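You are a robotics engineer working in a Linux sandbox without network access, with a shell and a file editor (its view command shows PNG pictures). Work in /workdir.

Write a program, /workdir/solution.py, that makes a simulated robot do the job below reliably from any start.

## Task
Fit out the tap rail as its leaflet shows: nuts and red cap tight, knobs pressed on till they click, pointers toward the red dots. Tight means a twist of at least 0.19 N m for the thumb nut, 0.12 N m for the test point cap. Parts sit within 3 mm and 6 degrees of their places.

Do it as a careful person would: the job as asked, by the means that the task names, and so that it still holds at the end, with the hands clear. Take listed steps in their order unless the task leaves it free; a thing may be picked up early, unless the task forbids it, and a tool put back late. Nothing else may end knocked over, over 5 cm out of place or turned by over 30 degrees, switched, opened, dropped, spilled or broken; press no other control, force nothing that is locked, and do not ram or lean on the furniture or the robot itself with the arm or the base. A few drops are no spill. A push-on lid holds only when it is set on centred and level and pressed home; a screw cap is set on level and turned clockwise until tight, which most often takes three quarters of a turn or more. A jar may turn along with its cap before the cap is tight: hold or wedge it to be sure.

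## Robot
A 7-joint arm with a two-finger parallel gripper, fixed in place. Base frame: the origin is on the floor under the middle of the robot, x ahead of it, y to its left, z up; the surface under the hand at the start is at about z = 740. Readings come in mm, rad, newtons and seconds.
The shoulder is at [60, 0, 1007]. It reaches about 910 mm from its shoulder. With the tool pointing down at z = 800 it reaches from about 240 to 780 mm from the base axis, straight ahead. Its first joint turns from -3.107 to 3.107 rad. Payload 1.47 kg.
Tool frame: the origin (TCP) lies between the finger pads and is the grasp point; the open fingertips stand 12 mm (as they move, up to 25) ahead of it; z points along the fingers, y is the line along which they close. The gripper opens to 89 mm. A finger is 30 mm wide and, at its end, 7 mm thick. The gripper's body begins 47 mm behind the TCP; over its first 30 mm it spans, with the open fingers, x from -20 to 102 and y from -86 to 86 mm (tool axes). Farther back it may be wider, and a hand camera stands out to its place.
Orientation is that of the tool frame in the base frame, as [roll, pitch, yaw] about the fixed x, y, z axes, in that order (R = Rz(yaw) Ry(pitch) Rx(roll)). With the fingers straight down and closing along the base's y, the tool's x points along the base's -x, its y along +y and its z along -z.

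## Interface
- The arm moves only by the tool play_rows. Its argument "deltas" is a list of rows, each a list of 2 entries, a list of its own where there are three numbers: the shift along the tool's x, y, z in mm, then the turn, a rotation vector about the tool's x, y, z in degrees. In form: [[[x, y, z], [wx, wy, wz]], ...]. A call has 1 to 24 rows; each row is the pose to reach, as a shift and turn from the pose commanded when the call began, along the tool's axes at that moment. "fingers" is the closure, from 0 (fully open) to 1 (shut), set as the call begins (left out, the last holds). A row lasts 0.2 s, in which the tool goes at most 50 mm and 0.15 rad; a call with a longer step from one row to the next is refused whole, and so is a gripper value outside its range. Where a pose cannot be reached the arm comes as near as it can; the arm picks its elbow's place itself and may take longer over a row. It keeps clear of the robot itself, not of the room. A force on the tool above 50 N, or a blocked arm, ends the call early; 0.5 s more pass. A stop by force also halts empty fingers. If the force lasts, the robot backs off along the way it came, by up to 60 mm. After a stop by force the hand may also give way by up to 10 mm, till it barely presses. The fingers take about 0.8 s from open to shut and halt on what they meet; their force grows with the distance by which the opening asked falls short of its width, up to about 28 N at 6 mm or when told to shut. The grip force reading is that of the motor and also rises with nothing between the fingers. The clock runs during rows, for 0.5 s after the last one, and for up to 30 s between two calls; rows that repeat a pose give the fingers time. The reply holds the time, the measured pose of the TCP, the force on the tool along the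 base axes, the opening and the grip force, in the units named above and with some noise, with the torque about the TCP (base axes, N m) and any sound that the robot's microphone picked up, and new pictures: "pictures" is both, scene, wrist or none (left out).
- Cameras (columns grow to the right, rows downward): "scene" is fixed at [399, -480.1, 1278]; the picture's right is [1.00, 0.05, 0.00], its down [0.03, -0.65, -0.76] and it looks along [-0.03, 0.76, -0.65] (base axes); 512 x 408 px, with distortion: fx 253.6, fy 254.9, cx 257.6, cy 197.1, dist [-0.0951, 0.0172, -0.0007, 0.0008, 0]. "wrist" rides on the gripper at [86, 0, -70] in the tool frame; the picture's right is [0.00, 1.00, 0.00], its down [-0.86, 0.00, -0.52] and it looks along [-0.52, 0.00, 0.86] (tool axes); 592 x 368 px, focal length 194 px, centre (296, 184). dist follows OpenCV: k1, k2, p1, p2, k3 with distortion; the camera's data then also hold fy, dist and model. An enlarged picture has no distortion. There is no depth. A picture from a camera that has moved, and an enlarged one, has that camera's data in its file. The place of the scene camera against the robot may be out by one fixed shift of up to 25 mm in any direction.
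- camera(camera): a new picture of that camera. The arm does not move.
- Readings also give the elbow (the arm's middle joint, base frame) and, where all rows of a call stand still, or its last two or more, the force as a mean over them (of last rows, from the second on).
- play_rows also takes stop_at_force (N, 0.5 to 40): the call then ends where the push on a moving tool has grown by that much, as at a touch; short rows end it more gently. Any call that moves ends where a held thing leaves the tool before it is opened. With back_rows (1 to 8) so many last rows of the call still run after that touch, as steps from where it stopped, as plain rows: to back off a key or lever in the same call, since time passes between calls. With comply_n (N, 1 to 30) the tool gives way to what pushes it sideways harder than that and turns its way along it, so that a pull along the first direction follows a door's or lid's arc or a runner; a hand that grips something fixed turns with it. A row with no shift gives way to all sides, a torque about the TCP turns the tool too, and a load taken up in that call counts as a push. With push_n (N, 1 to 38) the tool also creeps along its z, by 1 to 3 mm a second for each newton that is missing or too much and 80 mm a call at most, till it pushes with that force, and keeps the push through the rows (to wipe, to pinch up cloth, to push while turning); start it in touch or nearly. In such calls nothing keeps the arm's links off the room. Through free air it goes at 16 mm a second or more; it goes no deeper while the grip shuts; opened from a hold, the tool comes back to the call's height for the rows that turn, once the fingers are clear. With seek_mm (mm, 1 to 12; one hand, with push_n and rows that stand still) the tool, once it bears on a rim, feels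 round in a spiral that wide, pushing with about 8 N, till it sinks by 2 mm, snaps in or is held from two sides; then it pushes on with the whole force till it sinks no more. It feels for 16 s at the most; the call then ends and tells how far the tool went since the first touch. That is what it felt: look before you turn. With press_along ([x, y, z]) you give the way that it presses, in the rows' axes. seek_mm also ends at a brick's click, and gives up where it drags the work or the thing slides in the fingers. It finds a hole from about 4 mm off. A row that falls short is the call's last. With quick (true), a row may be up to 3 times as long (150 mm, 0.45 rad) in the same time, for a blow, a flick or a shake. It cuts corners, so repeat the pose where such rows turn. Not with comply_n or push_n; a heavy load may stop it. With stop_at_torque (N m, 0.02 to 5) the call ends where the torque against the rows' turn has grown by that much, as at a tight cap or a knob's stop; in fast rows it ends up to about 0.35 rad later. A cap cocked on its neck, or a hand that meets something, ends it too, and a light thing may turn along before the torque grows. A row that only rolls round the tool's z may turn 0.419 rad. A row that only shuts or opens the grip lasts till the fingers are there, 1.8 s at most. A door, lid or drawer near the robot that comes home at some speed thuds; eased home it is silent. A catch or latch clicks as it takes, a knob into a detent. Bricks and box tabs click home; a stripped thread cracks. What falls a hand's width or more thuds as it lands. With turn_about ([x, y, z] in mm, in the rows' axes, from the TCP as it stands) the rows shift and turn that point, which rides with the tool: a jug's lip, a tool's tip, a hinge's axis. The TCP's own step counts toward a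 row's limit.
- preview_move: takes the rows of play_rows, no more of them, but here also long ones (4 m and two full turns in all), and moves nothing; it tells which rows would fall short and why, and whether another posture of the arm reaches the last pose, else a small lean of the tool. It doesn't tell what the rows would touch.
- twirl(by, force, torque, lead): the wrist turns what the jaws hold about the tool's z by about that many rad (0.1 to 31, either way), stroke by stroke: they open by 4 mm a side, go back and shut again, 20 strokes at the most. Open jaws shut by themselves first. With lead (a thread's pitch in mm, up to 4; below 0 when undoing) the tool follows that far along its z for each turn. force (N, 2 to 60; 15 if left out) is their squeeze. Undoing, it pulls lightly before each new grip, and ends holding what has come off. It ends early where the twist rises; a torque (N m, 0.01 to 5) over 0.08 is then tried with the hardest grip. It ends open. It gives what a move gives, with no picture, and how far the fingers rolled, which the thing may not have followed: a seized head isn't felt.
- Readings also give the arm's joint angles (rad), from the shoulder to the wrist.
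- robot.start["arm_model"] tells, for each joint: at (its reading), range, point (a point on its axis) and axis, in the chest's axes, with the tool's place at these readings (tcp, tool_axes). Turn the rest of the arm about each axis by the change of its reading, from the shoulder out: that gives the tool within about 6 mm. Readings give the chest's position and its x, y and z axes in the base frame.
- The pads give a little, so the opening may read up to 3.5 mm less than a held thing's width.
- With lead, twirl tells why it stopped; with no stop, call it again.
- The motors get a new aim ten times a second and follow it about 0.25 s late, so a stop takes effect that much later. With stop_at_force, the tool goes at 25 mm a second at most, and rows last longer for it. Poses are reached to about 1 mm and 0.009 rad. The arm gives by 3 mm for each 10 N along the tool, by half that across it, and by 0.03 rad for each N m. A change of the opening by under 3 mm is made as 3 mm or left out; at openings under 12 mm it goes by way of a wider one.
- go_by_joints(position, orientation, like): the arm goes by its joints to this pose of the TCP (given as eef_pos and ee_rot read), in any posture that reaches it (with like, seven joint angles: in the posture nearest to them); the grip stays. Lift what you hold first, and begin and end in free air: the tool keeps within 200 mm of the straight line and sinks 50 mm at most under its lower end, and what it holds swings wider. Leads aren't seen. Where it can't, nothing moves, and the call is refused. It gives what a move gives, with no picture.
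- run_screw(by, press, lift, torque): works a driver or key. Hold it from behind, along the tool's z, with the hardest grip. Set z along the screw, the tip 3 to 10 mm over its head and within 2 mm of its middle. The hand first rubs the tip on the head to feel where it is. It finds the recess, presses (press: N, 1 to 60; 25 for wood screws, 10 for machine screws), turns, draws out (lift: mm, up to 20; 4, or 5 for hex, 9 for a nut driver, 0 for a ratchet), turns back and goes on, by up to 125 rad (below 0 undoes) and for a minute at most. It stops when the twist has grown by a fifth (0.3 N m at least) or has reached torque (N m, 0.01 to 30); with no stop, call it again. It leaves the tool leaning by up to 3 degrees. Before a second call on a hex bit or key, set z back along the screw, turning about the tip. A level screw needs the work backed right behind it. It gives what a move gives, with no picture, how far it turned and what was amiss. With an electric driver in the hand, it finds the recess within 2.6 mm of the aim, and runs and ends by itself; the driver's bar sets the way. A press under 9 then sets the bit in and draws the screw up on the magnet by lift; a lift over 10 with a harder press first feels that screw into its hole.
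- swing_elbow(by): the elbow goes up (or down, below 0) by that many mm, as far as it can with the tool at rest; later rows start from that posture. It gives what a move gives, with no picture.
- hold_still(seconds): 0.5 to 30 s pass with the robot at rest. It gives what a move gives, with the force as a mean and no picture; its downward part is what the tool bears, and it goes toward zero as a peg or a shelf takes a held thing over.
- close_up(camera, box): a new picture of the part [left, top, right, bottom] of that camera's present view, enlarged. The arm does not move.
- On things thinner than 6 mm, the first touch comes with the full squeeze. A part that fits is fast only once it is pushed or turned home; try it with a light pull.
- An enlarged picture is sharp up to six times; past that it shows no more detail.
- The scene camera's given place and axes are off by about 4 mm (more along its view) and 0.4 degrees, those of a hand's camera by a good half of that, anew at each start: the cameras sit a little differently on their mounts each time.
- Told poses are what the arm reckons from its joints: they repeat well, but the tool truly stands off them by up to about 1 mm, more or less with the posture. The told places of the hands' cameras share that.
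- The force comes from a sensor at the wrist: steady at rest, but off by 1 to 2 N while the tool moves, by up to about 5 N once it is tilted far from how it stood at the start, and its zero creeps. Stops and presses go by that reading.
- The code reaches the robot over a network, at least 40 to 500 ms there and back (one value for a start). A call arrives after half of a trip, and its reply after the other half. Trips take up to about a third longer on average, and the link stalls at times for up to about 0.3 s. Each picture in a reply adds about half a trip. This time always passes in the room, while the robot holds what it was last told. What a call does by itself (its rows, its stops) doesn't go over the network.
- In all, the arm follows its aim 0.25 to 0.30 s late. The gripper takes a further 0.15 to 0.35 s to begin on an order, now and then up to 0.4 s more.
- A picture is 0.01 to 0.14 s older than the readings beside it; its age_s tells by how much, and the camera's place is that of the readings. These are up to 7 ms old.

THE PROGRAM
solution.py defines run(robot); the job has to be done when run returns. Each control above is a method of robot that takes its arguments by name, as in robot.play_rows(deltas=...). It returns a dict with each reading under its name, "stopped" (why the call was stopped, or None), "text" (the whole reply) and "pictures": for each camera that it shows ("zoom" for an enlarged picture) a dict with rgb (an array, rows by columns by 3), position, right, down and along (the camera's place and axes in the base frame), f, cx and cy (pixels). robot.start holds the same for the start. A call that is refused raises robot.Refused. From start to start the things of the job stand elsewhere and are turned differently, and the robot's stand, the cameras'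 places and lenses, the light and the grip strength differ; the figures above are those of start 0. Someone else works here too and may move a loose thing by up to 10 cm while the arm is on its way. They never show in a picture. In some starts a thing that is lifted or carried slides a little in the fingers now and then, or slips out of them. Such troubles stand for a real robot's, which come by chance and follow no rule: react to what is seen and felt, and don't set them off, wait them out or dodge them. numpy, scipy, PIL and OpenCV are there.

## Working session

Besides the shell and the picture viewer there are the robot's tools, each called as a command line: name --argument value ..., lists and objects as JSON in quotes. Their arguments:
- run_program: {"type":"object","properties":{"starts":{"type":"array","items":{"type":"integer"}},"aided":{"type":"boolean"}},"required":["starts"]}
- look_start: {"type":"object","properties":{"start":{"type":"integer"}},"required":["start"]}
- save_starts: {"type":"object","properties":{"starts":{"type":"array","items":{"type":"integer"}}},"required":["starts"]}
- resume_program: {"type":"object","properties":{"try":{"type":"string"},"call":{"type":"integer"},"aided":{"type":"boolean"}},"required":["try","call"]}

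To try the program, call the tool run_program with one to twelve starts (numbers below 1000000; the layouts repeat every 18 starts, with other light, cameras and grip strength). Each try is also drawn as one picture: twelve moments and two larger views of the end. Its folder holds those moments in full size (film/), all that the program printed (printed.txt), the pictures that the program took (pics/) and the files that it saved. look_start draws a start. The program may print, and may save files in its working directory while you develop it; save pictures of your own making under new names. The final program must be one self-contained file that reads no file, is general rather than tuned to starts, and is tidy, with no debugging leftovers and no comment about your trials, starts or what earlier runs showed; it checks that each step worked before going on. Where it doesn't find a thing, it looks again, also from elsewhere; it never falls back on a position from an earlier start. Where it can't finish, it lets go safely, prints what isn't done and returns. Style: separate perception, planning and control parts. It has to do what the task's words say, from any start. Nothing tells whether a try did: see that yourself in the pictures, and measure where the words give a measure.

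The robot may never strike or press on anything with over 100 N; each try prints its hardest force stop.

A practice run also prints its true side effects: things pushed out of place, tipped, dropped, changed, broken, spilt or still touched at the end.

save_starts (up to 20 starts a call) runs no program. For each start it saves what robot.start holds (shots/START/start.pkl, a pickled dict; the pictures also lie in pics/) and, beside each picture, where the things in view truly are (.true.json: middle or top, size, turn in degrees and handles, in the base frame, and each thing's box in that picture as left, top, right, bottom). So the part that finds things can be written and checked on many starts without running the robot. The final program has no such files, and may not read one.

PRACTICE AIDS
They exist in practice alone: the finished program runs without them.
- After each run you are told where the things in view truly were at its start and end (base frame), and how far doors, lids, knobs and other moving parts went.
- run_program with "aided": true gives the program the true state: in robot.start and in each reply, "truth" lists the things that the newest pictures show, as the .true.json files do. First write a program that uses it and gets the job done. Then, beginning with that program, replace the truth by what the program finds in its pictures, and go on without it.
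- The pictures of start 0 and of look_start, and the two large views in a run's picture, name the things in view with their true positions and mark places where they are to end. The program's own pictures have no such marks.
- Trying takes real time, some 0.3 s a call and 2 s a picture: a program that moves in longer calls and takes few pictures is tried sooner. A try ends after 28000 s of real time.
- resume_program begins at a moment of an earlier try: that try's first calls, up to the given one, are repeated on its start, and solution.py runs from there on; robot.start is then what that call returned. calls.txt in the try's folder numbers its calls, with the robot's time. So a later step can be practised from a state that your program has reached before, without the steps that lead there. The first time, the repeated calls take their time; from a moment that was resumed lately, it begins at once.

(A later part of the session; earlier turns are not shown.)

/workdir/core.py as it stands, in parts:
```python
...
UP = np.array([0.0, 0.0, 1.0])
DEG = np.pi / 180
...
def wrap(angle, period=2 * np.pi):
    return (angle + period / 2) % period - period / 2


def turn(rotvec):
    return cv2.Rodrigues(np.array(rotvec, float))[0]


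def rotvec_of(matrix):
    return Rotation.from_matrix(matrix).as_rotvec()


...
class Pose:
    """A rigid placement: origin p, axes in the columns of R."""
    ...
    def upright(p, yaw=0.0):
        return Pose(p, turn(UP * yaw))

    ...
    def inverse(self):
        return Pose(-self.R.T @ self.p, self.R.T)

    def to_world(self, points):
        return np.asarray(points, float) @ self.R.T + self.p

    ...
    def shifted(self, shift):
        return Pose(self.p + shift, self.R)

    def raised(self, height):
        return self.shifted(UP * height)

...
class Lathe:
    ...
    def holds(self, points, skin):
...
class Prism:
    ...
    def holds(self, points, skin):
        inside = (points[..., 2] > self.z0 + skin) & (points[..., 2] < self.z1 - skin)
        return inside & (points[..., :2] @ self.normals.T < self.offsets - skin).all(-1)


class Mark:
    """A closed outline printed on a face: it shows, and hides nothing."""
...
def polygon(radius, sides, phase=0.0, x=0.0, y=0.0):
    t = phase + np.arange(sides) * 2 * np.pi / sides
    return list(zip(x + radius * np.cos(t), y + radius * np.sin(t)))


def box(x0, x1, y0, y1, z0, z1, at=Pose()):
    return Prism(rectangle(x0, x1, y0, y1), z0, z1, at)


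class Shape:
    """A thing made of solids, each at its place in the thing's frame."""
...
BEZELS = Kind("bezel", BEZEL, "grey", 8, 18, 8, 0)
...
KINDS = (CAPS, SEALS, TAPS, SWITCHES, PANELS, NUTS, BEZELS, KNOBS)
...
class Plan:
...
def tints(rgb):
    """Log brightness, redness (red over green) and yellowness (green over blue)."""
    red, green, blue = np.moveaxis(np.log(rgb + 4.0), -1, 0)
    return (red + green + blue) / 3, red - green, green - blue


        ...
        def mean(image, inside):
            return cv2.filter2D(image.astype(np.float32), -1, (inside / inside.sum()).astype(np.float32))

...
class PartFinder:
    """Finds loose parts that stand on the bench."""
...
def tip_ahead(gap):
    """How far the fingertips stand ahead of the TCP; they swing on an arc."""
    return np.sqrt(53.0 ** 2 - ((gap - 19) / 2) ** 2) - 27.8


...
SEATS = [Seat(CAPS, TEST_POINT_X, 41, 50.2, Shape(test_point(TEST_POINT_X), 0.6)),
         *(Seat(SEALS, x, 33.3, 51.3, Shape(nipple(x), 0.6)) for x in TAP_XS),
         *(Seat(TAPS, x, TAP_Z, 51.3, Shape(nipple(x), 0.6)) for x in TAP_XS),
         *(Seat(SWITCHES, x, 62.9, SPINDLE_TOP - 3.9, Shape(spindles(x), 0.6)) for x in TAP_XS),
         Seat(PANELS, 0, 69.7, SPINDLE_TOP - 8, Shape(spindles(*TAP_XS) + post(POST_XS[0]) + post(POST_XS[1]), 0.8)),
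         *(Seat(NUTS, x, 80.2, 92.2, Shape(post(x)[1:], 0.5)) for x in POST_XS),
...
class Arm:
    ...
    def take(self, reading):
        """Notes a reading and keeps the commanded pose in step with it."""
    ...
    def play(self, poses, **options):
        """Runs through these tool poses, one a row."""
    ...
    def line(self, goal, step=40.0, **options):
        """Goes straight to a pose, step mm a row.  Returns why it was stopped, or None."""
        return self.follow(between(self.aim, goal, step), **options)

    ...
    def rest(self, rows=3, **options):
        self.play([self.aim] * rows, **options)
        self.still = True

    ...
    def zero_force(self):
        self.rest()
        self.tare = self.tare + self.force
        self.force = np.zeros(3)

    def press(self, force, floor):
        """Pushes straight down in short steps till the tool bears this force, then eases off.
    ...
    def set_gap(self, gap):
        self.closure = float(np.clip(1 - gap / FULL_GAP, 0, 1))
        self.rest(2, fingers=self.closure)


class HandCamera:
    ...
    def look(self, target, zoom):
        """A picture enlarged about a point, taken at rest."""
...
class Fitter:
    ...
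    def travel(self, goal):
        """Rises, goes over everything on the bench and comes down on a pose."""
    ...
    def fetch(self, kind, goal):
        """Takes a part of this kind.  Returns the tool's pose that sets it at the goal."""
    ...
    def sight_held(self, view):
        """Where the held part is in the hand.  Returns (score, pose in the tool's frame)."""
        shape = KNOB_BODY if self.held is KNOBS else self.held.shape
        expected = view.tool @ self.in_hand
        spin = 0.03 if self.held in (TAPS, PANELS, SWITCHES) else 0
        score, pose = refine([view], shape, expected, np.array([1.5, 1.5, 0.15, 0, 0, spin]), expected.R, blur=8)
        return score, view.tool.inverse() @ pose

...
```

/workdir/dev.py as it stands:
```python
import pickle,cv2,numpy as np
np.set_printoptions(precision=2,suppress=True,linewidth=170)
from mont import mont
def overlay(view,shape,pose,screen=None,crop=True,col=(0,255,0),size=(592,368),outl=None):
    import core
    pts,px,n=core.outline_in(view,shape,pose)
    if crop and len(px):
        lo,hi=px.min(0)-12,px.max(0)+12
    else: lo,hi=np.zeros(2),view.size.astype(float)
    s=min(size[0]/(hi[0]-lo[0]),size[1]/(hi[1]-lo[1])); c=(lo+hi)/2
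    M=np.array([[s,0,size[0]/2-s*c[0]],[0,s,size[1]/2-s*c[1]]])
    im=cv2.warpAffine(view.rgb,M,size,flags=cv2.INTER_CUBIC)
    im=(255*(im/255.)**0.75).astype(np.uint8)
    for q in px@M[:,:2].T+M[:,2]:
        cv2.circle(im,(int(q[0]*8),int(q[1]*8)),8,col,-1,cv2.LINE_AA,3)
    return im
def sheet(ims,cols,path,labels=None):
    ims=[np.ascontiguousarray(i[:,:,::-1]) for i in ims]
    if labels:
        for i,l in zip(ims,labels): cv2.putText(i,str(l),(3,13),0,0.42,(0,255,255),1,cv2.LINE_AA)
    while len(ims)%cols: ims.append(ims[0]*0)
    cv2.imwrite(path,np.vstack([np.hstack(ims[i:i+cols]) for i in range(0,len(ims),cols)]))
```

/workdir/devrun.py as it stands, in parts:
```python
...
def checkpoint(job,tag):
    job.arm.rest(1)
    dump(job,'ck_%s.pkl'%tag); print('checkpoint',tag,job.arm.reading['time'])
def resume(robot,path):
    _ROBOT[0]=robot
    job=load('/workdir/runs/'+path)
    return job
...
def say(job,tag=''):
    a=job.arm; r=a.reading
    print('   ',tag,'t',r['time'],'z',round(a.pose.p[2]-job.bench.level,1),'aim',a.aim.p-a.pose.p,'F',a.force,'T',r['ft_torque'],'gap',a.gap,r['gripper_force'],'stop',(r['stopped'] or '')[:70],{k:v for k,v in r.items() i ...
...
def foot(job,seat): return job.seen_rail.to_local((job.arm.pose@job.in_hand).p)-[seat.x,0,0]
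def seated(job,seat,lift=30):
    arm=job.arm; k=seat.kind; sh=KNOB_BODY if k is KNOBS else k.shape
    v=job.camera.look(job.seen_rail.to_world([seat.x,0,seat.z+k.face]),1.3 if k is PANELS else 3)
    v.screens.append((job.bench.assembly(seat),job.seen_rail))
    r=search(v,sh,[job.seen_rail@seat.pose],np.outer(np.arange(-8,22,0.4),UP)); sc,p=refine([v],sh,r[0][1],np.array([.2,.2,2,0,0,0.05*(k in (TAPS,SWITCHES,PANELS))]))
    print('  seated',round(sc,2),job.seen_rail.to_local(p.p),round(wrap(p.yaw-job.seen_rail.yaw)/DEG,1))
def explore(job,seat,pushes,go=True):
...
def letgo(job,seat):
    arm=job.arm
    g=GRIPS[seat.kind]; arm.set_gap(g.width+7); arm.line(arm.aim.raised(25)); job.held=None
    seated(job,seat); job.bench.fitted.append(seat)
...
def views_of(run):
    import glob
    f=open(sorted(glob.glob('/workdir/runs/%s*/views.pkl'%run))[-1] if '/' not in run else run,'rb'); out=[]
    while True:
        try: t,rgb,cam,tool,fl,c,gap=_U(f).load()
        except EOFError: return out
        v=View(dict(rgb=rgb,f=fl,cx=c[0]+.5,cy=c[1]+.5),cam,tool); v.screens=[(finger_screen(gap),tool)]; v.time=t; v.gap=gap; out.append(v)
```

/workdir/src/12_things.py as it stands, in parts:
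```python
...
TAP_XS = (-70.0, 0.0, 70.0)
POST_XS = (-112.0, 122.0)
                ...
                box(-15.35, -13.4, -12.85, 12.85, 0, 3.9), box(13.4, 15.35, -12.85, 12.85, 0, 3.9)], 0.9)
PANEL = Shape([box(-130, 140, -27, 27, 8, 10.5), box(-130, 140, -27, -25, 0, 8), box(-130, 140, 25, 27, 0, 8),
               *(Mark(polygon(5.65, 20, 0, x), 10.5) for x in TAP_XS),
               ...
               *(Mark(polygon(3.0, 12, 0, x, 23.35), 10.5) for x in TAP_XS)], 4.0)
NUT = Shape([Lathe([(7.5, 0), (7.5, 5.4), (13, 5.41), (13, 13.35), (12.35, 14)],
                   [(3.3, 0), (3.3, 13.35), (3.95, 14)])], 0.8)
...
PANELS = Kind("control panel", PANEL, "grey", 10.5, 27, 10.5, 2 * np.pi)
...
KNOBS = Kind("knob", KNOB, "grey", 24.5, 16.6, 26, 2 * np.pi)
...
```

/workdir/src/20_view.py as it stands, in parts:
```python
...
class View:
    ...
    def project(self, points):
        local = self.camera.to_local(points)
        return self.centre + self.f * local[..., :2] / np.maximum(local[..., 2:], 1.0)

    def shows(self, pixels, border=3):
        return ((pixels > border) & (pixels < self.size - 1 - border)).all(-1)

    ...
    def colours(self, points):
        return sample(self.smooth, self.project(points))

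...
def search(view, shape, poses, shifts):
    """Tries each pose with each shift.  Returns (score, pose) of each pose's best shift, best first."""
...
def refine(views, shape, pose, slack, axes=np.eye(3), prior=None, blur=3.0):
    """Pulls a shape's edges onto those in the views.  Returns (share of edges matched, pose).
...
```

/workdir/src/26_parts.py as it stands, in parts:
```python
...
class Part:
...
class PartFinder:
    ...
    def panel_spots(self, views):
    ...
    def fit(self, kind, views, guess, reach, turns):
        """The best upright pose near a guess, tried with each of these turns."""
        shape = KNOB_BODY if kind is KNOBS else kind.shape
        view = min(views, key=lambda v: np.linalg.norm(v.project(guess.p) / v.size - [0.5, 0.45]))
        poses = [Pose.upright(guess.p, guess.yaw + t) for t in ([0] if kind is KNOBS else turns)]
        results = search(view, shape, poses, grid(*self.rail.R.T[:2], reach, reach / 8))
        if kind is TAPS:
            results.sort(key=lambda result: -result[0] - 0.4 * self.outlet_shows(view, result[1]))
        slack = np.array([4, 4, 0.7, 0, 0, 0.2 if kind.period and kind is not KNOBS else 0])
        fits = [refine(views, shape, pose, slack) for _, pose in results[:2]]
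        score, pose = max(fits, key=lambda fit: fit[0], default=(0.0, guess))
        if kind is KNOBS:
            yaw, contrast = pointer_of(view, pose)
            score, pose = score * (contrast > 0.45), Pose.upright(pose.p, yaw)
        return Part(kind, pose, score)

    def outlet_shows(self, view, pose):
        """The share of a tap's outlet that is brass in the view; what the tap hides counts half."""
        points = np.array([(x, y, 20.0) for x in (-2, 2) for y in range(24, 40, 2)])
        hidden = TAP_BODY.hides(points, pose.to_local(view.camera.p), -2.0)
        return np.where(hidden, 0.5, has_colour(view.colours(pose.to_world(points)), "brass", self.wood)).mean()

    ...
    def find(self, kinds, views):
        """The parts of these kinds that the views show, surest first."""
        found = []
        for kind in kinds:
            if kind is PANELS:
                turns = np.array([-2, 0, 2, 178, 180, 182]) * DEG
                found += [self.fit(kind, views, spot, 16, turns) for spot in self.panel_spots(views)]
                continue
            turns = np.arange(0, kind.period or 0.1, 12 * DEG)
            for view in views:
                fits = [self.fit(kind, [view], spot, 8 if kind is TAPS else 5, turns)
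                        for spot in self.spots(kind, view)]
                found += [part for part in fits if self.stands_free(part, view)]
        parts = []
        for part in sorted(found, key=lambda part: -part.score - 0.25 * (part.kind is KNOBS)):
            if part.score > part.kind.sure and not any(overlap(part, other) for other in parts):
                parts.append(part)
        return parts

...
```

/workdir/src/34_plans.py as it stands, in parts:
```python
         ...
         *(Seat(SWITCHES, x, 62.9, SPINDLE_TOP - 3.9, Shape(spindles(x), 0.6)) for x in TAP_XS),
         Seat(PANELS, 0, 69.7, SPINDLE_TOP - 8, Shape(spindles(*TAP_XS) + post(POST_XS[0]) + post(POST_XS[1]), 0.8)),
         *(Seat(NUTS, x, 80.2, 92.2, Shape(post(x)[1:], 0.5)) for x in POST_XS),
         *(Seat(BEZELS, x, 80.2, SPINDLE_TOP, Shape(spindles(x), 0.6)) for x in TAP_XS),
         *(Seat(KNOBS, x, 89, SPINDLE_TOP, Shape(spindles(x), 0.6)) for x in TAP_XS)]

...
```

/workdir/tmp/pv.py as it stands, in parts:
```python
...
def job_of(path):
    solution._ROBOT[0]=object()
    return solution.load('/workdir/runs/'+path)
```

```bash
cd /workdir; for r in 013 014 015; do echo "== $r"; sed -n '/^def run(robot)/,$p' runs/${r}_start*/solution.py | head -30; done; tail -22 runs/014_start0/printed.txt | cut -c1-330; tail -12 runs/015_start0/printed.txt | cut -c1-400; grep -A12 "^time" runs/016_start0/printed.txt | head -30
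```

```text
== 013
def run(robot):
    job=Fitter(robot); arm=job.arm; D=[]
    D.append((arm.pose.p,arm.pose.R,job.camera.whole.told.p,job.camera.whole.told.R))
    for yaw,lean,x,y in ((0,0,500,0),(90,0,500,0),(-90,0,500,0),(0,30,500,0),(140,0,500,0),(0,0,600,200),(60,-20,400,-200),(-60,25,400,-200)):
        arm.swing(Pose([x,y,980],tool_down(yaw*DEG,lean*DEG)))
        r=robot.close_up(camera='wrist',box=[0,0,296,184]); v=View(r['pictures']['zoom'])
        T=tool_pose(r) if 'eef_pos' in r else arm.pose
        D.append((T.p,T.R,v.told.p,v.told.R))
        m=T.inverse()@v.told
        print('eef_pos' in r,T.p-arm.pose.p,m.p,rotvec_of(m.R@job.camera.mount.R.T)*100)
    pickle.dump(D,open('D.pkl','wb'))
== 014
def run(robot):
    _ROBOT[0]=robot
    job=Fitter(robot); job.prepare(); checkpoint(job,'prep'); arm=job.arm
    seat=SEATS[0]; part=[p for p in job.bench.parts if p.kind is seat.kind][0]
    take,leave=job.planner.transfer(part,job.bench.rail@seat.pose)
    job.pick(part,take)
    home=job.align(seat,leave)
    arm.line(home.raised(seat.entry-seat.z+3)); arm.zero_force(); say(job)
    checkpoint(job,'capover')
    arm.line(home,1.0,stop_at_force=4); say(job,'down'); arm.rest(); say(job)
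    print('foot',(arm.pose@job.in_hand).p-job.seen_rail.to_world([seat.x,0,0]))
    job.camera.look(job.bench.rail.to_world([178,0,55]),4)
    checkpoint(job,'capon')
== 015
def run(robot):
    job=resume(robot,'014_start0/ck_capon.pkl'); arm=job.arm
    T=job.bench.rail.to_world([178,0,55])
    arm.rest(5,push_n=5); say(job,'push')
    print('foot',(arm.pose@job.in_hand).p-job.seen_rail.to_world([178,0,0]))
    for k in range(3):
        start=arm.aim
        arm.play([start@Pose([0,0,0],turn([0,0,0.15*i])) for i in range(1,7)],push_n=5); say(job,'turn')
        print('foot',(arm.pose@job.in_hand).p-job.seen_rail.to_world([178,0,0]))
    job.camera.look(T,4)
    for k in range(3):
        r=robot.twirl(by=12,force=15,torque=0.2,lead=1.0); arm.take(r); print(r['text'].split('chest axes')[1]); say(job)
        print('foot',(arm.pose@job.in_hand).p-job.seen_rail.to_world([178,0,0]))
        job.camera.look(T,4)
        if r['stopped']: break
rail [593.77  15.04 740.82] -90.03897990580525 0.15133878666915024 [ 84.42  -0.78 -66.73] [-0.56  0.16  0.54]
knob 0.82 507,-289; knob 0.78 705,-271; knob 0.76 657,-211; bezel 0.84 507,1; control panel 0.84 714,60; bezel 0.80 475,-60; bezel 0.75 515,-196; seal 0.74 413,267; seal 0.72 476,177; seal 0.71 528,81; thumb nut 0.71 632,260; spark switch 0.69 755,-151; spark switch 0.68 408,62; spark switch 0.63 693,-120; red cap 0.59 476,265; 
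checkpoint prep 103.2
  seen 0.68 [0.2  0.47 0.13] 8.142219984546603e-13
  down None
  two views 0.64 [476.12 265.21 740.46] [-0.26  0.31 29.34]
  grip 22.9 28.3 [-0.35 -0.09 -0.01]
  held 0.59 [-0.39 -0.12 29.44] [-0.04 -0.38  0.1 ]
  assembly 0.48 [ 0.34 -0.13 -0.26]
  pin 0.44 [ 0.58 -0.25  0.42]
     t 135.1 z 83.1 aim [-0.19  0.19 -0.03] F [0. 0. 0.] T [-0.01, -0.03, 0.01] gap 22.9 27.8 stop  {}
checkpoint capover 136.2
    down t 138.6 z 79.2 aim [-0.19 -0.01 -0.7 ] F [-0.29  0.09 -0.02] T [-0.03, -0.06, 0.0] gap 22.9 27.7 stop stopped in row 7: the force on the tool changed by as much as was aske {}
     t 140.2 z 79.5 aim [-0.29  0.09 -0.7 ] F [-0.05  0.08  0.16] T [-0.03, -0.05, 0.0] gap 22.9 27.9 stop  {}
foot [ 0.24 -0.07 49.63]
checkpoint capon 142.0
foot [-0.84  0.41 45.13]
: [[1.0, 0.0, 0.0], [0.0, 1.0, 0.0], [0.0, 0.0, 1.0]]
fingers rolled: 12.008
strokes: 5
     t 200.8 z 72.4 aim [ 0.7  -0.21  0.7 ] F [-0.12  0.06 -0.02] T [-0.01, -0.06, 0.0] gap 34.9 0.1 stop  {'fingers rolled': 12.008, 'strokes': 5}
foot [-0.76  0.18 42.53]
: [[1.0, 0.0, 0.0], [0.0, 1.0, 0.0], [0.0, 0.0, 1.0]]
fingers rolled: 3.229
strokes: 3
stopped: the twist at the wrist rose to the torque asked for
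     t 228.3 z 71.4 aim [ 0.3  -0.21  0.7 ] F [-0.25 -0.06  0.04] T [0.02, -0.09, 0.0] gap 34.0 0.0 stop the twist at the wrist rose to the torque asked for {'fingers rolled': 3.229, 'strokes': 3}
foot [-0.33  0.3  41.53]
```

```bash
cd /workdir; python3 - <<'E'
import re
p='src/12_things.py'; s=open(p).read()
a=s.index('PANEL = Shape('); b=s.index('NUT = Shape(')
s=s[:a]+'''RED_DOTS = np.array([(x, 23.35, 10.5) for x in TAP_XS])
PANEL_FACE = Shape([*(Mark(polygon(5.65, 36, 0, x), 10.5) for x in TAP_XS),
                    *(Mark(polygon(3.7, 24, 0, x), 10.5) for x in POST_XS),
                    *(Mark(polygon(3.0, 16, 0, x, y), z) for x, y, z in RED_DOTS)])
PANEL = Shape([box(-130, 140, -27, 27, 8, 10.5), box(-130, 140, -27, -25, 0, 8), box(-130, 140, 25, 27, 0, 8),
               *PANEL_FACE.solids], 4.0)
'''+s[b:]
open(p,'w').write(s)
p='src/26_parts.py'; s=open(p).read()
s=s.replace('''        if kind is KNOBS:
            yaw, contrast''','''        if kind is PANELS:
            return self.read_panel(views, view, pose)
        if kind is KNOBS:
            yaw, contrast''')
s=s.replace('''    def outlet_shows(''','''    def read_panel(self, views, view, rough):
        """Settles the panel's place along its length by its holes, and its heading by its red dots."""
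        poses = [Pose.upright(rough.p, rough.yaw + flip) for flip in (0, np.pi)]
        fits = search(view, PANEL_FACE, poses, np.outer(np.arange(-30, 30.1, 1.0), rough.R[:, 0]))
        if not fits:
            return Part(PANELS, rough)
        redness, _, pose = max((self.dots_show(view, pose), score, pose) for score, pose in fits)
        score, pose = refine(views, PANEL, pose, np.array([2, 2, 0.7, 0, 0, 0.05]))
        return Part(PANELS, pose, score * (redness > 0.25))

    @staticmethod
    def dots_show(view, pose):
        """How much redder the panel is at its dots than opposite them."""
        dots, blanks = pose.to_world(RED_DOTS), pose.to_world(RED_DOTS * [1, -1, 1])
        seen = view.shows(view.project(dots)) & view.shows(view.project(blanks))
        return (tints(view.colours(dots))[1] - tints(view.colours(blanks))[1])[seen].mean() if seen.any() else 0.0

    def outlet_shows(''')
s=s.replace('''turns = np.array([-2, 0, 2, 178, 180, 182]) * DEG
                found += [self.fit(kind, views, spot, 16, turns) for spot in self.panel_spots(views)]''','''turns = np.arange(-3, 3.1, 1.5) * DEG
                found += [self.fit(kind, views, spot, 16, turns) for spot in self.panel_spots(views)]''')
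open(p,'w').write(s)
E
./mkexp; cat tmp/m.py; echo ------; cat tmp/d.py
cat > tmp/t.py <<'E'
from tmp.pv import *
job=job_of('022_start0/ck_switches.pkl')
V=views_of('022')
for v in V[-6:-3]:
    for p in job.finder.find([PANELS],[v]): print(round(p.score,2),p.pose.p,p.pose.yaw/DEG,job.finder.dots_show(v,p.pose))
    print('--')
E
./py tmp/t.py
```

```text
from core import *
from dev import *
import sys,json
def load(s):
    S=pickle.load(open(f'runs/010_start{s}/store.pkl','rb'))
    err=Pose(*S['err']); rail=Pose(*S['railpose'])
    V=[View(S[k],err) for k in S if k.startswith('sur')]
    return S,rail,V
def truth(s):
    T=[]
    for f in ('scene','wrist'):
        T+=json.load(open(f'shots/{s}/pics/000_{f}.true.json'))['things']
    return T
if __name__=='__main__':
    s=int(sys.argv[1])
    S,rail,V=load(s)
    mont([v.rgb for v in V],2,'tmp/a.png')
------
from tmp.m import *
import time
NM={'tap seal':SEALS,'gas tap':TAPS,'spark switch':SWITCHES,'bezel':BEZELS,'control knob':KNOBS,'control panel':PANELS,'test point cap':CAPS,'thumb nut':NUTS}
def tparts(s):
    out=[]
    for t in truth(s):
        if t['name'] in NM:
            k=NM[t['name']]; c=np.array([*t['centre'][:2],740.]); y=t['yaw']*DEG
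            if k is TAPS: c-=14.3*heading(y+np.pi/2)
            if k is PANELS: c-=5*heading(y)
            out.append(Part(k,Pose.upright(c,y)))
    return out
if __name__=='__main__':
  for s in map(int,sys.argv[1:]):
    S,rail,V=load(s); T=tparts(s); t0=time.time()
    F=PartFinder(rail,wood_tint(V)); P=F.find(KINDS,V)
    print('start',s,'time',round(time.time()-t0,1))
    for k in KINDS:
        L=[]
        for p in sorted([p for p in P if p.kind is k],key=lambda p:-p.score):
            d=[(np.linalg.norm((p.pose.p-t.pose.p)[:2]),t) for t in T]; d,t=min(d,key=lambda x:x[0])
            if d<8 and t.kind is k: tag='ok%.1f'%d+('/%d'%round(wrap(p.pose.yaw-t.pose.yaw,k.period)/DEG) if k.period else '')
            elif d<25: tag='X:'+t.kind.name[:4]
            else: tag='@%d,%d'%tuple(rail.to_local(p.pose.p)[:2])
            if p.score>0.15: L.append('%.2f %s'%(p.score,tag))
        print('  ',k.name,'|'.join(L[:14]))
0.83 [713.82  60.36 740.55] -88.354990326743 0.8084424
--
--
--
```

```bash
cd /workdir; cat > tmp/t.py <<'E'
from tmp.pv import *
job=job_of('022_start0/ck_switches.pkl')
V=views_of('022')
F=job.finder
part=[p for p in job.bench.parts if p.kind is PANELS][0]; print(part.pose.p,part.pose.yaw/DEG)
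for v in V[-6:-3]:
    print([(s.p,round(s.yaw/DEG)) for s in F.panel_spots([v])])
    for s in F.panel_spots([v])+[part.pose]:
        p=F.fit(PANELS,[v],s,16,np.arange(-3, 3.1, 1.5) * DEG); print(round(p.score,2),p.pose.p,p.pose.yaw/DEG,job.finder.dots_show(v,p.pose))
    print('--')
E
./py tmp/t.py
```

```text
[713.68  59.6  740.46] -88.45170075705964
[(array([715.78,  34.96, 740.82]), -87), (array([815.71, -73.11, 740.82]), -87)]
0.83 [713.82  60.36 740.55] -88.354990326743 0.8084424
0.0 [820.72 -34.56 740.92] -89.96415603304749 0.06429561
0.83 [713.83  60.24 740.3 ] -88.35117819355526 0.8073378
--
[(array([715.78,  30.96, 740.82]), -87), (array([ 967.69, -101.22,  740.82]), -90)]
0.45 [715.48  -9.65 740.91] -88.47969044420748 0.4147288
0.0 [ 985.41 -102.34  741.07] -91.85615994310938 0.015380144
0.83 [713.61  60.13 740.65] -88.46869931632152 0.79518574
--
[(array([ 647.67, -125.  ,  740.82]), 0), (array([ 851.67, -121.14,  740.82]), 0)]
0.0 [ 637.53 -133.7   740.48] 2.253368078489454 0.0
0.0 [ 848.51 -128.1   740.48] -178.82150641364336 0.0
0.89 [713.41  60.08 740.37] -88.35303354204744 0.9242566
--
```

```bash
cd /workdir; python3 - <<'E'
p='src/26_parts.py'; s=open(p).read()
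s=s.replace("np.arange(-30, 30.1, 1.0), rough.R[:, 0]","np.arange(-90, 90.1, 1.0), rough.R[:, 0]")
open(p,'w').write(s)
E
cat > exp.py <<'E'
def text(arm): return arm.reading['text'].split('chest axes')[1].split('\n',1)[1:]
def run(robot):
    job=resume(robot,'022_start0/ck_switches.pkl'); arm=job.arm
    seat=SEATS[10]
    leave=job.fetch(seat.kind,job.bench.rail@seat.pose)
    job.travel(leave.raised(seat.entry-seat.z+10))
    v=job.camera.look(job.bench.rail.to_world([0,0,120]),1.3)
    sc,job.in_hand=job.sight_held(v); print('held',sc,job.in_hand.p)
    job.seen_rail=job.bench.rail
    home=job.bench.rail@seat.pose; part=leave@job.in_hand
    axes=turn(UP*wrap(home.yaw-part.yaw))@leave.R; home=Pose(home.p-axes@job.in_hand.p,axes)
    def st(t): 
        p=job.bench.rail.inverse()@arm.pose@job.in_hand; print(t,p.p,rotvec_of(p.R)/DEG,arm.force,arm.reading['ft_torque'],text(arm))
    arm.line(home.raised(seat.entry-seat.z+3)); arm.zero_force(); st('over')
    arm.line(home.raised(20),2,stop_at_force=4); arm.rest(); st('spindles')
    job.camera.look(job.bench.rail.to_world([0,0,100]),1.3)
    arm.line(home.raised(-5),1.2,stop_at_force=4); arm.rest(); st('down')
    z=arm.press(8,home.p[2]-5); st('pressed')
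    arm.set_gap(54+9); arm.line(arm.aim.raised(45)); job.held=None
    seated(job,seat); job.bench.fitted.append(seat)
    checkpoint(job,'panel')
    for seat in SEATS[11:13]:
        explore(job,seat,(),False)
        arm.rest(5,push_n=5); say(job,'push %s'%foot(job,seat))
        for k in range(3):
            start=arm.aim
            arm.play([start@Pose([0,0,0],turn([0,0,0.15*i])) for i in range(1,7)],push_n=5); say(job,'turn %s'%foot(job,seat))
        for k in range(5):
            r=robot.twirl(by=20,force=15,torque=0.26,lead=1.0); arm.take(r); print(text(arm),foot(job,seat),arm.reading['time'])
            if r['stopped']: break
        arm.set_gap(0); arm.rest(); y0=arm.pose.yaw; s0=arm.aim; say(job,'regrip')
        r=arm.play([s0@Pose([0,0,0],turn([0,0,i*1.5*DEG])) for i in range(1,13)],stop_at_torque=0.26); say(job,'proof %.1f'%(wrap(y0-arm.pose.yaw)/DEG))
        letgo(job,seat)
    checkpoint(job,'nuts')
E
./mkexp
```

```text
(no output)
```

resume_program --try "022_start0" --call 427

```text
start 0: the program ran to its end; ended at 1309 s after 98 calls; force stops 0; side effects: none; picture: runs/023_start0/film.png
truly, at the start (base frame, mm): tap seal middle [527.0, 81.0, 744.0], turned 171.0 degrees; gas tap middle [403.0, 159.0, 776.0], turned 63.0 degrees; spark switch middle [693.0, -119.0, 746.0], turned -149.0 degrees; bezel middle [475.0, -59.0, 744.0], turned -173.0 degrees; tap seal middle [475.0, 177.0, 744.0], turned -173.0 degrees; gas tap middle [558.0, 278.0, 776.0], turned -160.0 degrees; spark switch middle [755.0, -149.0, 746.0], turned -118.0 degrees; bezel middle [507.0, 1.0, 744.0], turned -18.0 degrees; tap seal middle [412.0, 267.0, 744.0], turned 102.0 degrees; gas tap middle [702.0, 264.0, 776.0], turned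 -140.0 degrees; spark switch middle [407.0, 60.0, 746.0], turned -143.0 degrees; bezel middle [515.0, -194.0, 744.0], turned -81.0 degrees; control panel middle [713.0, 55.0, 745.0], turned -88.0 degrees; control knob middle [507.0, -288.0, 753.0], turned 78.0 degrees; control knob middle [704.0, -270.0, 753.0], turned -100.0 degrees; control knob middle [656.0, -211.0, 753.0], turned -20.0 degrees
truly, at the end (base frame, mm): gas tap middle [608.0, 85.0, 818.0], turned -90.0 degrees; spark switch middle [594.0, -55.0, 811.0], turned -91.0 degrees; bezel middle [475.0, -59.0, 744.0], turned -173.0 degrees; gas tap middle [607.0, 15.0, 818.0], turned -91.0 degrees; bezel middle [507.0, 1.0, 744.0], turned -18.0 degrees; gas tap middle [607.0, -55.0, 818.0], turned -90.0 degrees; bezel middle [515.0, -194.0, 744.0], turned -81.0 degrees; control panel middle [594.0, 10.0, 816.0], turned -90.0 degrees; control knob middle [507.0, -288.0, 753.0], turned 78.0 degrees; control knob middle [704.0, -270.0, 753.0], turned -100.0 degrees; control knob middle [656.0, -211.0, 753.0], turned -20.0 degrees; thumb nut middle [593.0, 127.0, 829.0], turned 29.0 degrees; thumb nut middle [593.0, -107.0, 829.0], turned -99.0 degrees; test point cap middle [593.0, -163.0, 790.0], turned 97.0 degrees; tap rail leaflet middle [892.0, 60.0, 873.0], turned -90.0 degrees; orange t-shirt middle [651.0, -456.0, 773.0], its own corners (two of the hem, then the upper outer ends) [[570.0, -463.0, 741.0], [642.0, -451.0, 741.0], [696.0, -557.0, 741.0], [594.0, -381.0, 741.0]], the middle of its top edge [736.0, -479.0, 743.0], 21% lying open
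-0.09 -1.52] F [-3.14 -1.58  7.39] T [-0.05, 0.04, 0.05] gap 25.2 28.1 stop  {}
    turn [ 0.23 -0.03 87.28] t 934.3 z 116.3 aim [-0.05 -0.19 -1.32] F [-2.14 -0.98  5.79] T [-0.02, 0.07, 0.04] gap 25.2 27.8 stop  {}
    turn [ 0.25 -0.27 87.18] t 936.4 z 116.2 aim [ 0.05 -0.19 -1.22] F [-1.44 -0.98  4.29] T [-0.04, 0.02, 0.05] gap 25.2 27.6 stop  {}
['fingers rolled: 16.232\nstrokes: 6'] [ 0.08  0.21 85.58] 999.3
['fingers rolled: 15.708\nstrokes: 6'] [ 0.02 -0.47 82.58] 1061.5
['fingers rolled: 2.321\nstrokes: 3\nstopped: the twist at the wrist rose to the torque asked for'] [ 0.19  0.14 82.28] 1087.0
    regrip t 1090.6 z 111.3 aim [ 0.05 -0.29  0.7 ] F [ 0.08 -0.58  0.93] T [0.05, 0.0, 0.12] gap 25.2 28.0 stop  {}
    proof 1.4 t 1092.0 z 111.3 aim [-0.05 -0.49  0.7 ] F [-0.54 -0.48  0.49] T [0.03, -0.01, -0.03] gap 25.2 27.8 stop stopped in row 3: the torque grew by the amount asked; the commanded p {}
  seated 0.56 [-111.86    0.08   81.31] -0.0
thumb nut at x = 122 on the rail
  seen 0.69 [ 0.32  0.55 -0.51] 0.0
  down None
  two views 0.71 [362.29 298.17 739.47] [ 0.29 -0.71 30.22]
  grip 25.6 28.4 [-0.11 -0.55  0.5 ]
  held 0.63 [ 0.02 -0.29 30.36] [-0.27  0.42  0.04]
  assembly 0.53 [ 0.19 -0.36  0.35]
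  pin 0.61 [ 0.24 -0.02  0.16]
  foot [-0.49  0.34 90.86] stopped in row 7: the force on
    push [-0.55  0.35 90.86] t 1140.2 z 121.4 aim [-0.24 -0.46 -0.97] F [-2.97  0.71  5.56] T [0.0, 0.09, 0.02] gap 25.6 28.2 stop  {}
    turn [-0.17  0.01 86.46] t 1142.3 z 117.0 aim [ 0.45 -0.36 -1.69] F [-7.63  1.38  7.97] T [0.1, 0.03, 0.04] gap 25.6 28.0 stop  {}
    turn [ 0.01  0.   86.36] t 1144.5 z 116.9 aim [ 0.45 -0.36 -1.59] F [-5.13  0.48  4.87] T [-0.01, 0.03, 0.05] gap 25.6 28.2 stop  {}
    turn [ 0.25 -0.15 86.16] t 1146.6 z 116.7 aim [ 0.35 -0.36 -1.39] F [-5.23  0.78  4.77] T [-0.02, -0.01, 0.05] gap 25.6 28.4 stop  {}
['fingers rolled: 16.406\nstrokes: 6'] [ 0.07 -0.71 83.35] 1209.8
['fingers rolled: 15.708\nstrokes: 6'] [ 0.3  -0.23 81.15] 1272.4
['fingers rolled: 2.304\nstrokes: 3\nstopped: the twist at the wrist rose to the torque asked for'] [ 0.17 -0.3  80.06] 1298.2
    regrip t 1301.8 z 110.7 aim [ 0.5  -0.36  0.6 ] F [-0.33 -0.02  0.58] T [-0.07, -0.01, -0.04] gap 25.2 27.9 stop  {}
    proof 0.3 t 1303.1 z 110.7 aim [ 0.5  -0.36  0.6 ] F [0.07 0.38 0.67] T [-0.12, -0.03, -0.08] gap 25.2 27.9 stop stopped in row 3: the torque grew by the amount asked; the commanded p {}
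  seated 0.66 [122.01  -0.12  80.55] 0.0
checkpoint nuts 1309.1
```

```bash
cd /workdir; head -24 runs/023_start0/printed.txt | cut -c1-300; grep -n "1309\." runs/023_start0/calls.txt; tail -3 runs/023_start0/calls.txt; ./lastpics 023 -12: 0.66
```

```text
  seen 0.83 [0.06 0.53 0.25] 0.1
  down None
  two views 0.84 [713.36  60.23 740.32] [ 4.69  0.51 24.57]
  grip 54.0 27.9 [-0.05 -0.18  0.18]
held 0.8739081537245901 [ 4.85 -0.19 24.59]
over [  0.02  -0.15 108.71] [-0.18  0.34 -0.02] [0. 0. 0.] [0.03, -0.06, 0.04] []
spindles [ 0.02 -0.15 89.71] [-0.18  0.34 -0.02] [0.37 0.24 0.08] [-0.02, -0.01, 0.02] []
down [ 0.24  0.35 70.78] [ 0.06  0.06 -0.02] [-0.09  0.06  1.36] [-0.04, -0.03, 0.02] []
pressed [ 0.24  0.38 70.78] [ 0.11  0.06 -0.02] [0.32 0.   4.  ] [0.07, 0.0, 0.04] []
  seated 0.89 [ 0.14  0.19 71.03] 0.0
checkpoint panel 891.5
thumb nut at x = -112 on the rail
  seen 0.7 [-0.15  0.3  -0.44] 0.0
  down None
  two views 0.74 [632.13 260.77 740.23] [ 0.27  0.13 29.27]
  grip 25.2 27.7 [ 0.43 -0.17  1.32]
  held 0.67 [ 0.22 -0.14 29.39] [-0.08 -0.18  0.12]
  assembly 0.5 [-0.19 -0.29 -0.72]
  pin 0.6 [-0.2   0.16 -0.39]
  foot [-0.16  0.02 87.68] stopped in row 2: the force on
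    push [-0.13  0.03 87.68] t 929.9 z 116.7 aim [-0.15 -0.29 -0.85] F [-1.94 -0.9   5.17] T [-0.07, 0.07, 0.04] gap 25.2 28.0 stop  {}
    turn [ 0.13  0.14 87.48] t 932.1 z 116.5 aim [-0.15 -0.09 -1.52] F [-3.14 -1.58  7.39] T [-0.05, 0.04, 0.05] gap 25.2 28.1 stop  {}
    turn [ 0.23 -0.03 87.28] t 934.3 z 116.3 aim [-0.05 -0.19 -1.32] F [-2.14 -0.98  5.79] T [-0.02, 0.07, 0.04] gap 25.2 27.8 stop  {}
    turn [ 0.25 -0.27 87.18] t 936.4 z 116.2 aim [ 0.05 -0.19 -1.22] F [-1.44 -0.98  4.29] T [-0.04, 0.02, 0.05] gap 25.2 27.6 stop  {}
525:525 1309.1 s play_rows
523 1307.2 s play_rows
524 1307.6 s close_up
525 1309.1 s play_rows
```

View /workdir/tmp/a.png

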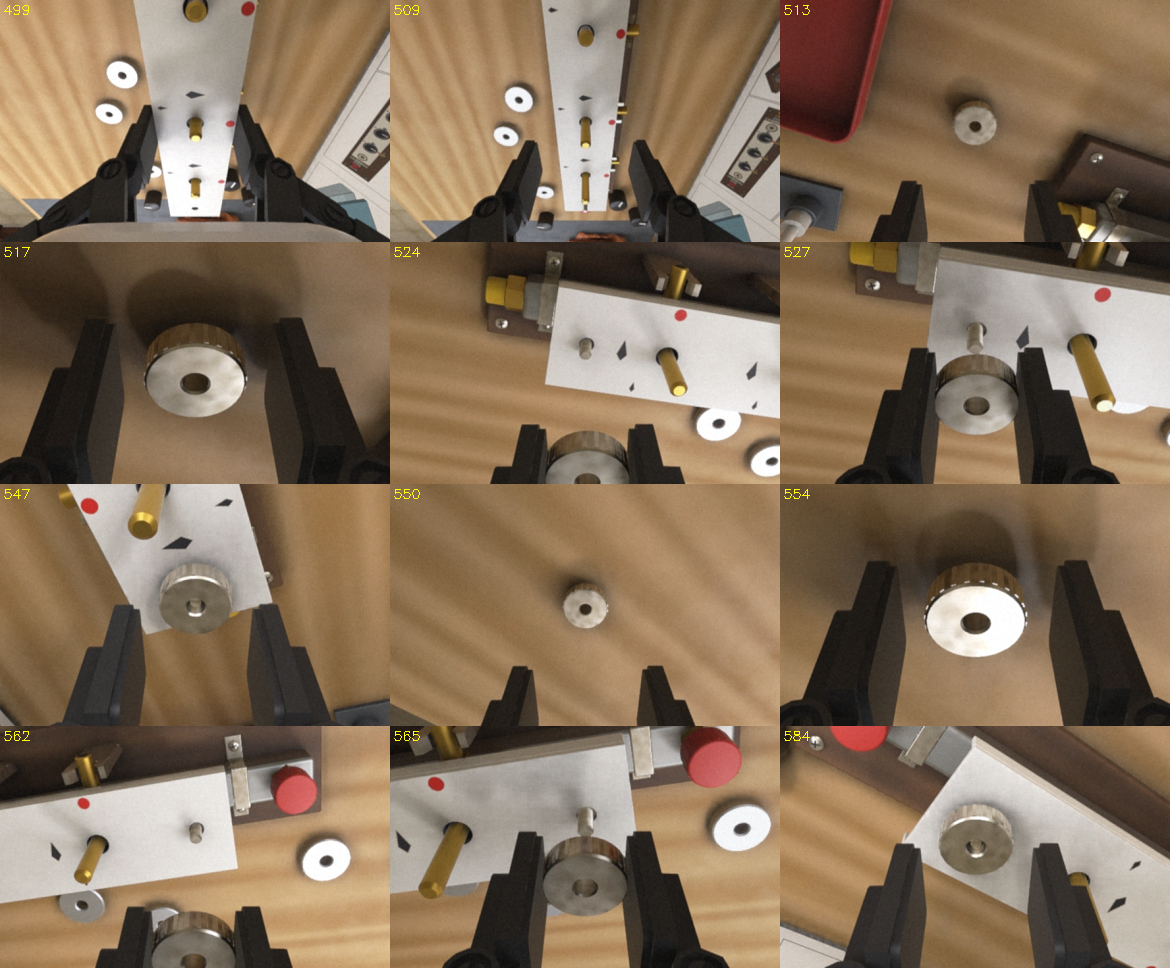

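```bash
cd /workdir; sed -i 's/Seat(PANELS, 0, 69.7,/Seat(PANELS, 0, 70.8,/; s/Seat(NUTS, x, 80.2, 92.2,/Seat(NUTS, x, 81.3, 92.2,/; s/Seat(BEZELS, x, 80.2,/Seat(BEZELS, x, 81.3,/; s/Seat(KNOBS, x, 89,/Seat(KNOBS, x, 90,/' src/34_plans.py
cat > exp.py <<'E'
def text(arm): return arm.reading['text'].split('chest axes')[1].split('\n',1)[1:]
def run(robot):
    job=resume(robot,'023_start0/ck_nuts.pkl'); arm=job.arm
    for seat in SEATS[13:16]: explore(job,seat,(6,))
    checkpoint(job,'bezels')
    for seat,pushes in zip(SEATS[16:],((8,14,20,26),(8,),(12,))):
        explore(job,seat,pushes,False); print(text(arm))
        v=job.camera.look(job.seen_rail.to_world([seat.x,0,120]),3)
        sc,h=job.sight_held(v); print('held',sc,h.p-job.in_hand.p)
        letgo(job,seat)
        top=job.seen_rail.to_world([seat.x,0,seat.z+26])
        home=Pose(top+UP*tip_ahead(6),arm.aim.R)
        arm.line(home.raised(20)); arm.set_gap(6); arm.zero_force()
        arm.line(home.raised(-4),2,stop_at_force=4); print('touch',arm.pose.p[2]-home.p[2]+seat.z,text(arm))
        for i in range(14):
            arm.play([arm.aim.shifted(-UP*1.2+arm.GIVE*arm.force*[1,1,0])]*3); print('(%.1f %.1f)'%(arm.pose.p[2]-home.p[2]+seat.z,arm.force[2]),*[l for l in text(arm) if 'mean' not in l or '\n' in l],end=' ')
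            if arm.force[2]>38: break
        arm.line(home.raised(30)); arm.set_gap(60); seated(job,seat)
    checkpoint(job,'knobs')
E
./mkexp
```

```text
(no output)
```

resume_program --try "023_start0" --call 525

```text
start 0: the program crashed; ended at 1408 s after 54 calls; force stops 0; side effects: none; picture: runs/024_start0/film.png
truly, at the start (base frame, mm): tap seal middle [527.0, 81.0, 744.0], turned 171.0 degrees; gas tap middle [403.0, 159.0, 776.0], turned 63.0 degrees; spark switch middle [693.0, -119.0, 746.0], turned -149.0 degrees; bezel middle [475.0, -59.0, 744.0], turned -173.0 degrees; tap seal middle [475.0, 177.0, 744.0], turned -173.0 degrees; gas tap middle [558.0, 278.0, 776.0], turned -160.0 degrees; spark switch middle [755.0, -149.0, 746.0], turned -118.0 degrees; bezel middle [507.0, 1.0, 744.0], turned -18.0 degrees; tap seal middle [412.0, 267.0, 744.0], turned 102.0 degrees; gas tap middle [702.0, 264.0, 776.0], turned -140.0 degrees; spark switch middle [407.0, 60.0, 746.0], turned -143.0 degrees; bezel middle [515.0, -194.0, 744.0], turned -81.0 degrees; control panel middle [713.0, 55.0, 745.0], turned -88.0 degrees; control knob middle [507.0, -288.0, 753.0], turned 78.0 degrees; control knob middle [704.0, -270.0, 753.0], turned -100.0 degrees; control knob middle [656.0, -211.0, 753.0], turned -20.0 degrees
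truly, at the end (base frame, mm): gas tap middle [607.0, 85.0, 818.0], turned -90.0 degrees; spark switch middle [594.0, -55.0, 811.0], turned -91.0 degrees; bezel middle [594.0, 15.0, 826.0], turned 166.0 degrees; gas tap middle [607.0, 15.0, 818.0], turned -91.0 degrees; bezel middle [507.0, 1.0, 744.0], turned -18.0 degrees; gas tap middle [607.0, -55.0, 818.0], turned -90.0 degrees; bezel middle [594.0, 85.0, 826.0], turned -11.0 degrees; control panel middle [594.0, 10.0, 816.0], turned -90.0 degrees; control knob middle [507.0, -288.0, 753.0], turned 78.0 degrees; control knob middle [704.0, -270.0, 753.0], turned -100.0 degrees; control knob middle [656.0, -211.0, 753.0], turned -20.0 degrees; thumb nut middle [593.0, 127.0, 829.0], turned 29.0 degrees; thumb nut middle [593.0, -107.0, 829.0], turned -99.0 degrees; test point cap middle [593.0, -163.0, 790.0], turned 97.0 degrees; tap rail leaflet middle [892.0, 60.0, 873.0], turned -90.0 degrees; new electrode middle [523.0, 352.0, 770.0], turned 90.0 degrees
bezel at x = -70 on the rail
  seen 0.58 [ 0.46  1.05 -0.45] 0.0
  down None
  two views 0.67 [ 515.79 -194.42  739.82] [-1.36 -0.69 27.67]
  grip 36.8 28.0 [-0.37  0.01  0.75]
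  held 0.71 [-1.35 -0.2  27.73] [0.01 0.49 0.06]
  assembly 0.54 [ 0.39 -0.4  -0.8 ]
  pin 0.76 [ 0.39 -0.04 -1.05]
  foot [ 0.11  0.29 82.  ] stopped in row 13: the force o
    push 6 to 82.0 foot [ 0.01  0.19 82.  ] t 1355.7 z 108.7 aim [ 0.21 -0.09 -0.15] F [0.87 0.4  2.21] T [-0.02, -0.03, 0.0] gap 36.8 28.0 stop  {}
  seated 0.67 [-70.03  -0.07  81.85] 0.0
bezel at x = 0 on the rail
  seen 0.61 [ 0.25  0.66 -0.13] 0.0
  down None
  two views 0.67 [475.46 -59.   739.51] [-0.4  -0.75 27.39]
  grip 35.9 27.6 [0.1  0.07 0.18]
  held 0.71 [-0.49 -0.21 27.47] [-0.1   0.53  0.08]
  assembly 0.6 [ 0.31 -0.1  -0.75]
  pin 0.72 [ 0.37  0.   -0.96]
  foot [ 0.32  0.58 81.57] stopped in row 13: the force o
    push 6 to 81.6 foot [ 0.22  0.28 81.57] t 1402.8 z 108.1 aim [-0.04  0.12 -0.7 ] F [1.1  0.22 2.71] T [-0.04, 0.0, 0.02] gap 35.9 27.9 stop  {}
  seated 0.48 [ 0.31  0.01 81.53] 0.0
bezel at x = 70 on the rail
Traceback (most recent call last):
  File "solution.py", line 1475, in run
    for seat in SEATS[13:16]: explore(job,seat,(6,))
                              ~~~~~~~^^^^^^^^^^^^^^^
  File "solution.py", line 1447, in explore
    leave=job.fetch(seat.kind,job.bench.rail@seat.pose); home=job.align(seat,leave); job.home=home
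  File "solution.py", line 1314, in fetch
    part, take, leave = self.choose(kind, goal)
                        ~~~~~~~~~~~^^^^^^^^^^^^
  File "solution.py", line 1308, in choose
    raise Setback("no way to take it")
<run_path>.Setback: no way to take it
```

```bash
cd /workdir; cat > tmp/t.py <<'E'
from tmp.pv import *
job=job_of('023_start0/ck_nuts.pkl')
print([(p.kind.name,p.pose.p,round(p.score,2)) for p in job.bench.parts])
V=views_of('024')
F=job.finder
for v in (V[0],V[5]):
    print([(p.kind.name,p.pose.p,round(p.score,2)) for p in F.find(KINDS,[v])])
job.bench.fitted+=SEATS[13:15]
part=[p for p in job.bench.parts if p.kind is BEZELS and abs(p.pose.p[1])<20][0]
print(len(job.planner.holds(BEZELS,part.pose,12,0,part)),len(job.planner.holds(BEZELS,job.bench.rail@SEATS[15].pose,7,0,part)))
E
./py tmp/t.py
```

```text
[('bezel', array([508.88,   1.58, 740.49]), np.float64(0.65)), ('bezel', array([477.46, -58.15, 740.54]), np.float64(0.57)), ('tap', array([502.42,  36.61, 740.84]), np.float64(0.36)), ('tap', array([ 444.83, -150.28,  740.73]), np.float64(0.34)), ('knob', array([ 507.25, -288.95,  740.54]), np.float64(0.82)), ('knob', array([ 704.59, -271.46,  740.73]), np.float64(0.78)), ('knob', array([ 657.28, -211.45,  740.48]), np.float64(0.76)), ('bezel', array([ 515.43, -195.67,  740.52]), np.float64(0.75))]
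[('knob', array([ 507.43, -288.12,  740.36]), np.float64(0.72)), ('bezel', array([ 515.89, -194.63,  740.07]), np.float64(0.58)), ('bezel', array([475.63, -60.26, 740.29]), np.float64(0.58))]
[('bezel', array([475.88, -59.6 , 740.16]), np.float64(0.61)), ('bezel', array([507.62,   1.03, 739.97]), np.float64(0.61))]
0 34
```

```bash
cd /workdir; python3 - <<'E'
s=open('exp.py').read()
s=s.replace("    for seat in SEATS[13:16]","    globals()['KINDS']=KINDS; f0=job.finder.find; job.bench.parts=[p for p in job.bench.parts if p.kind in (BEZELS,KNOBS)]\n    PartFinder.find=(lambda f:lambda self,k,v:f(self,(BEZELS,KNOBS),v))(PartFinder.find)\n    for seat in SEATS[13:16]")
open('exp.py','w').write(s)
E
./mkexp
```

```text
(no output)
```

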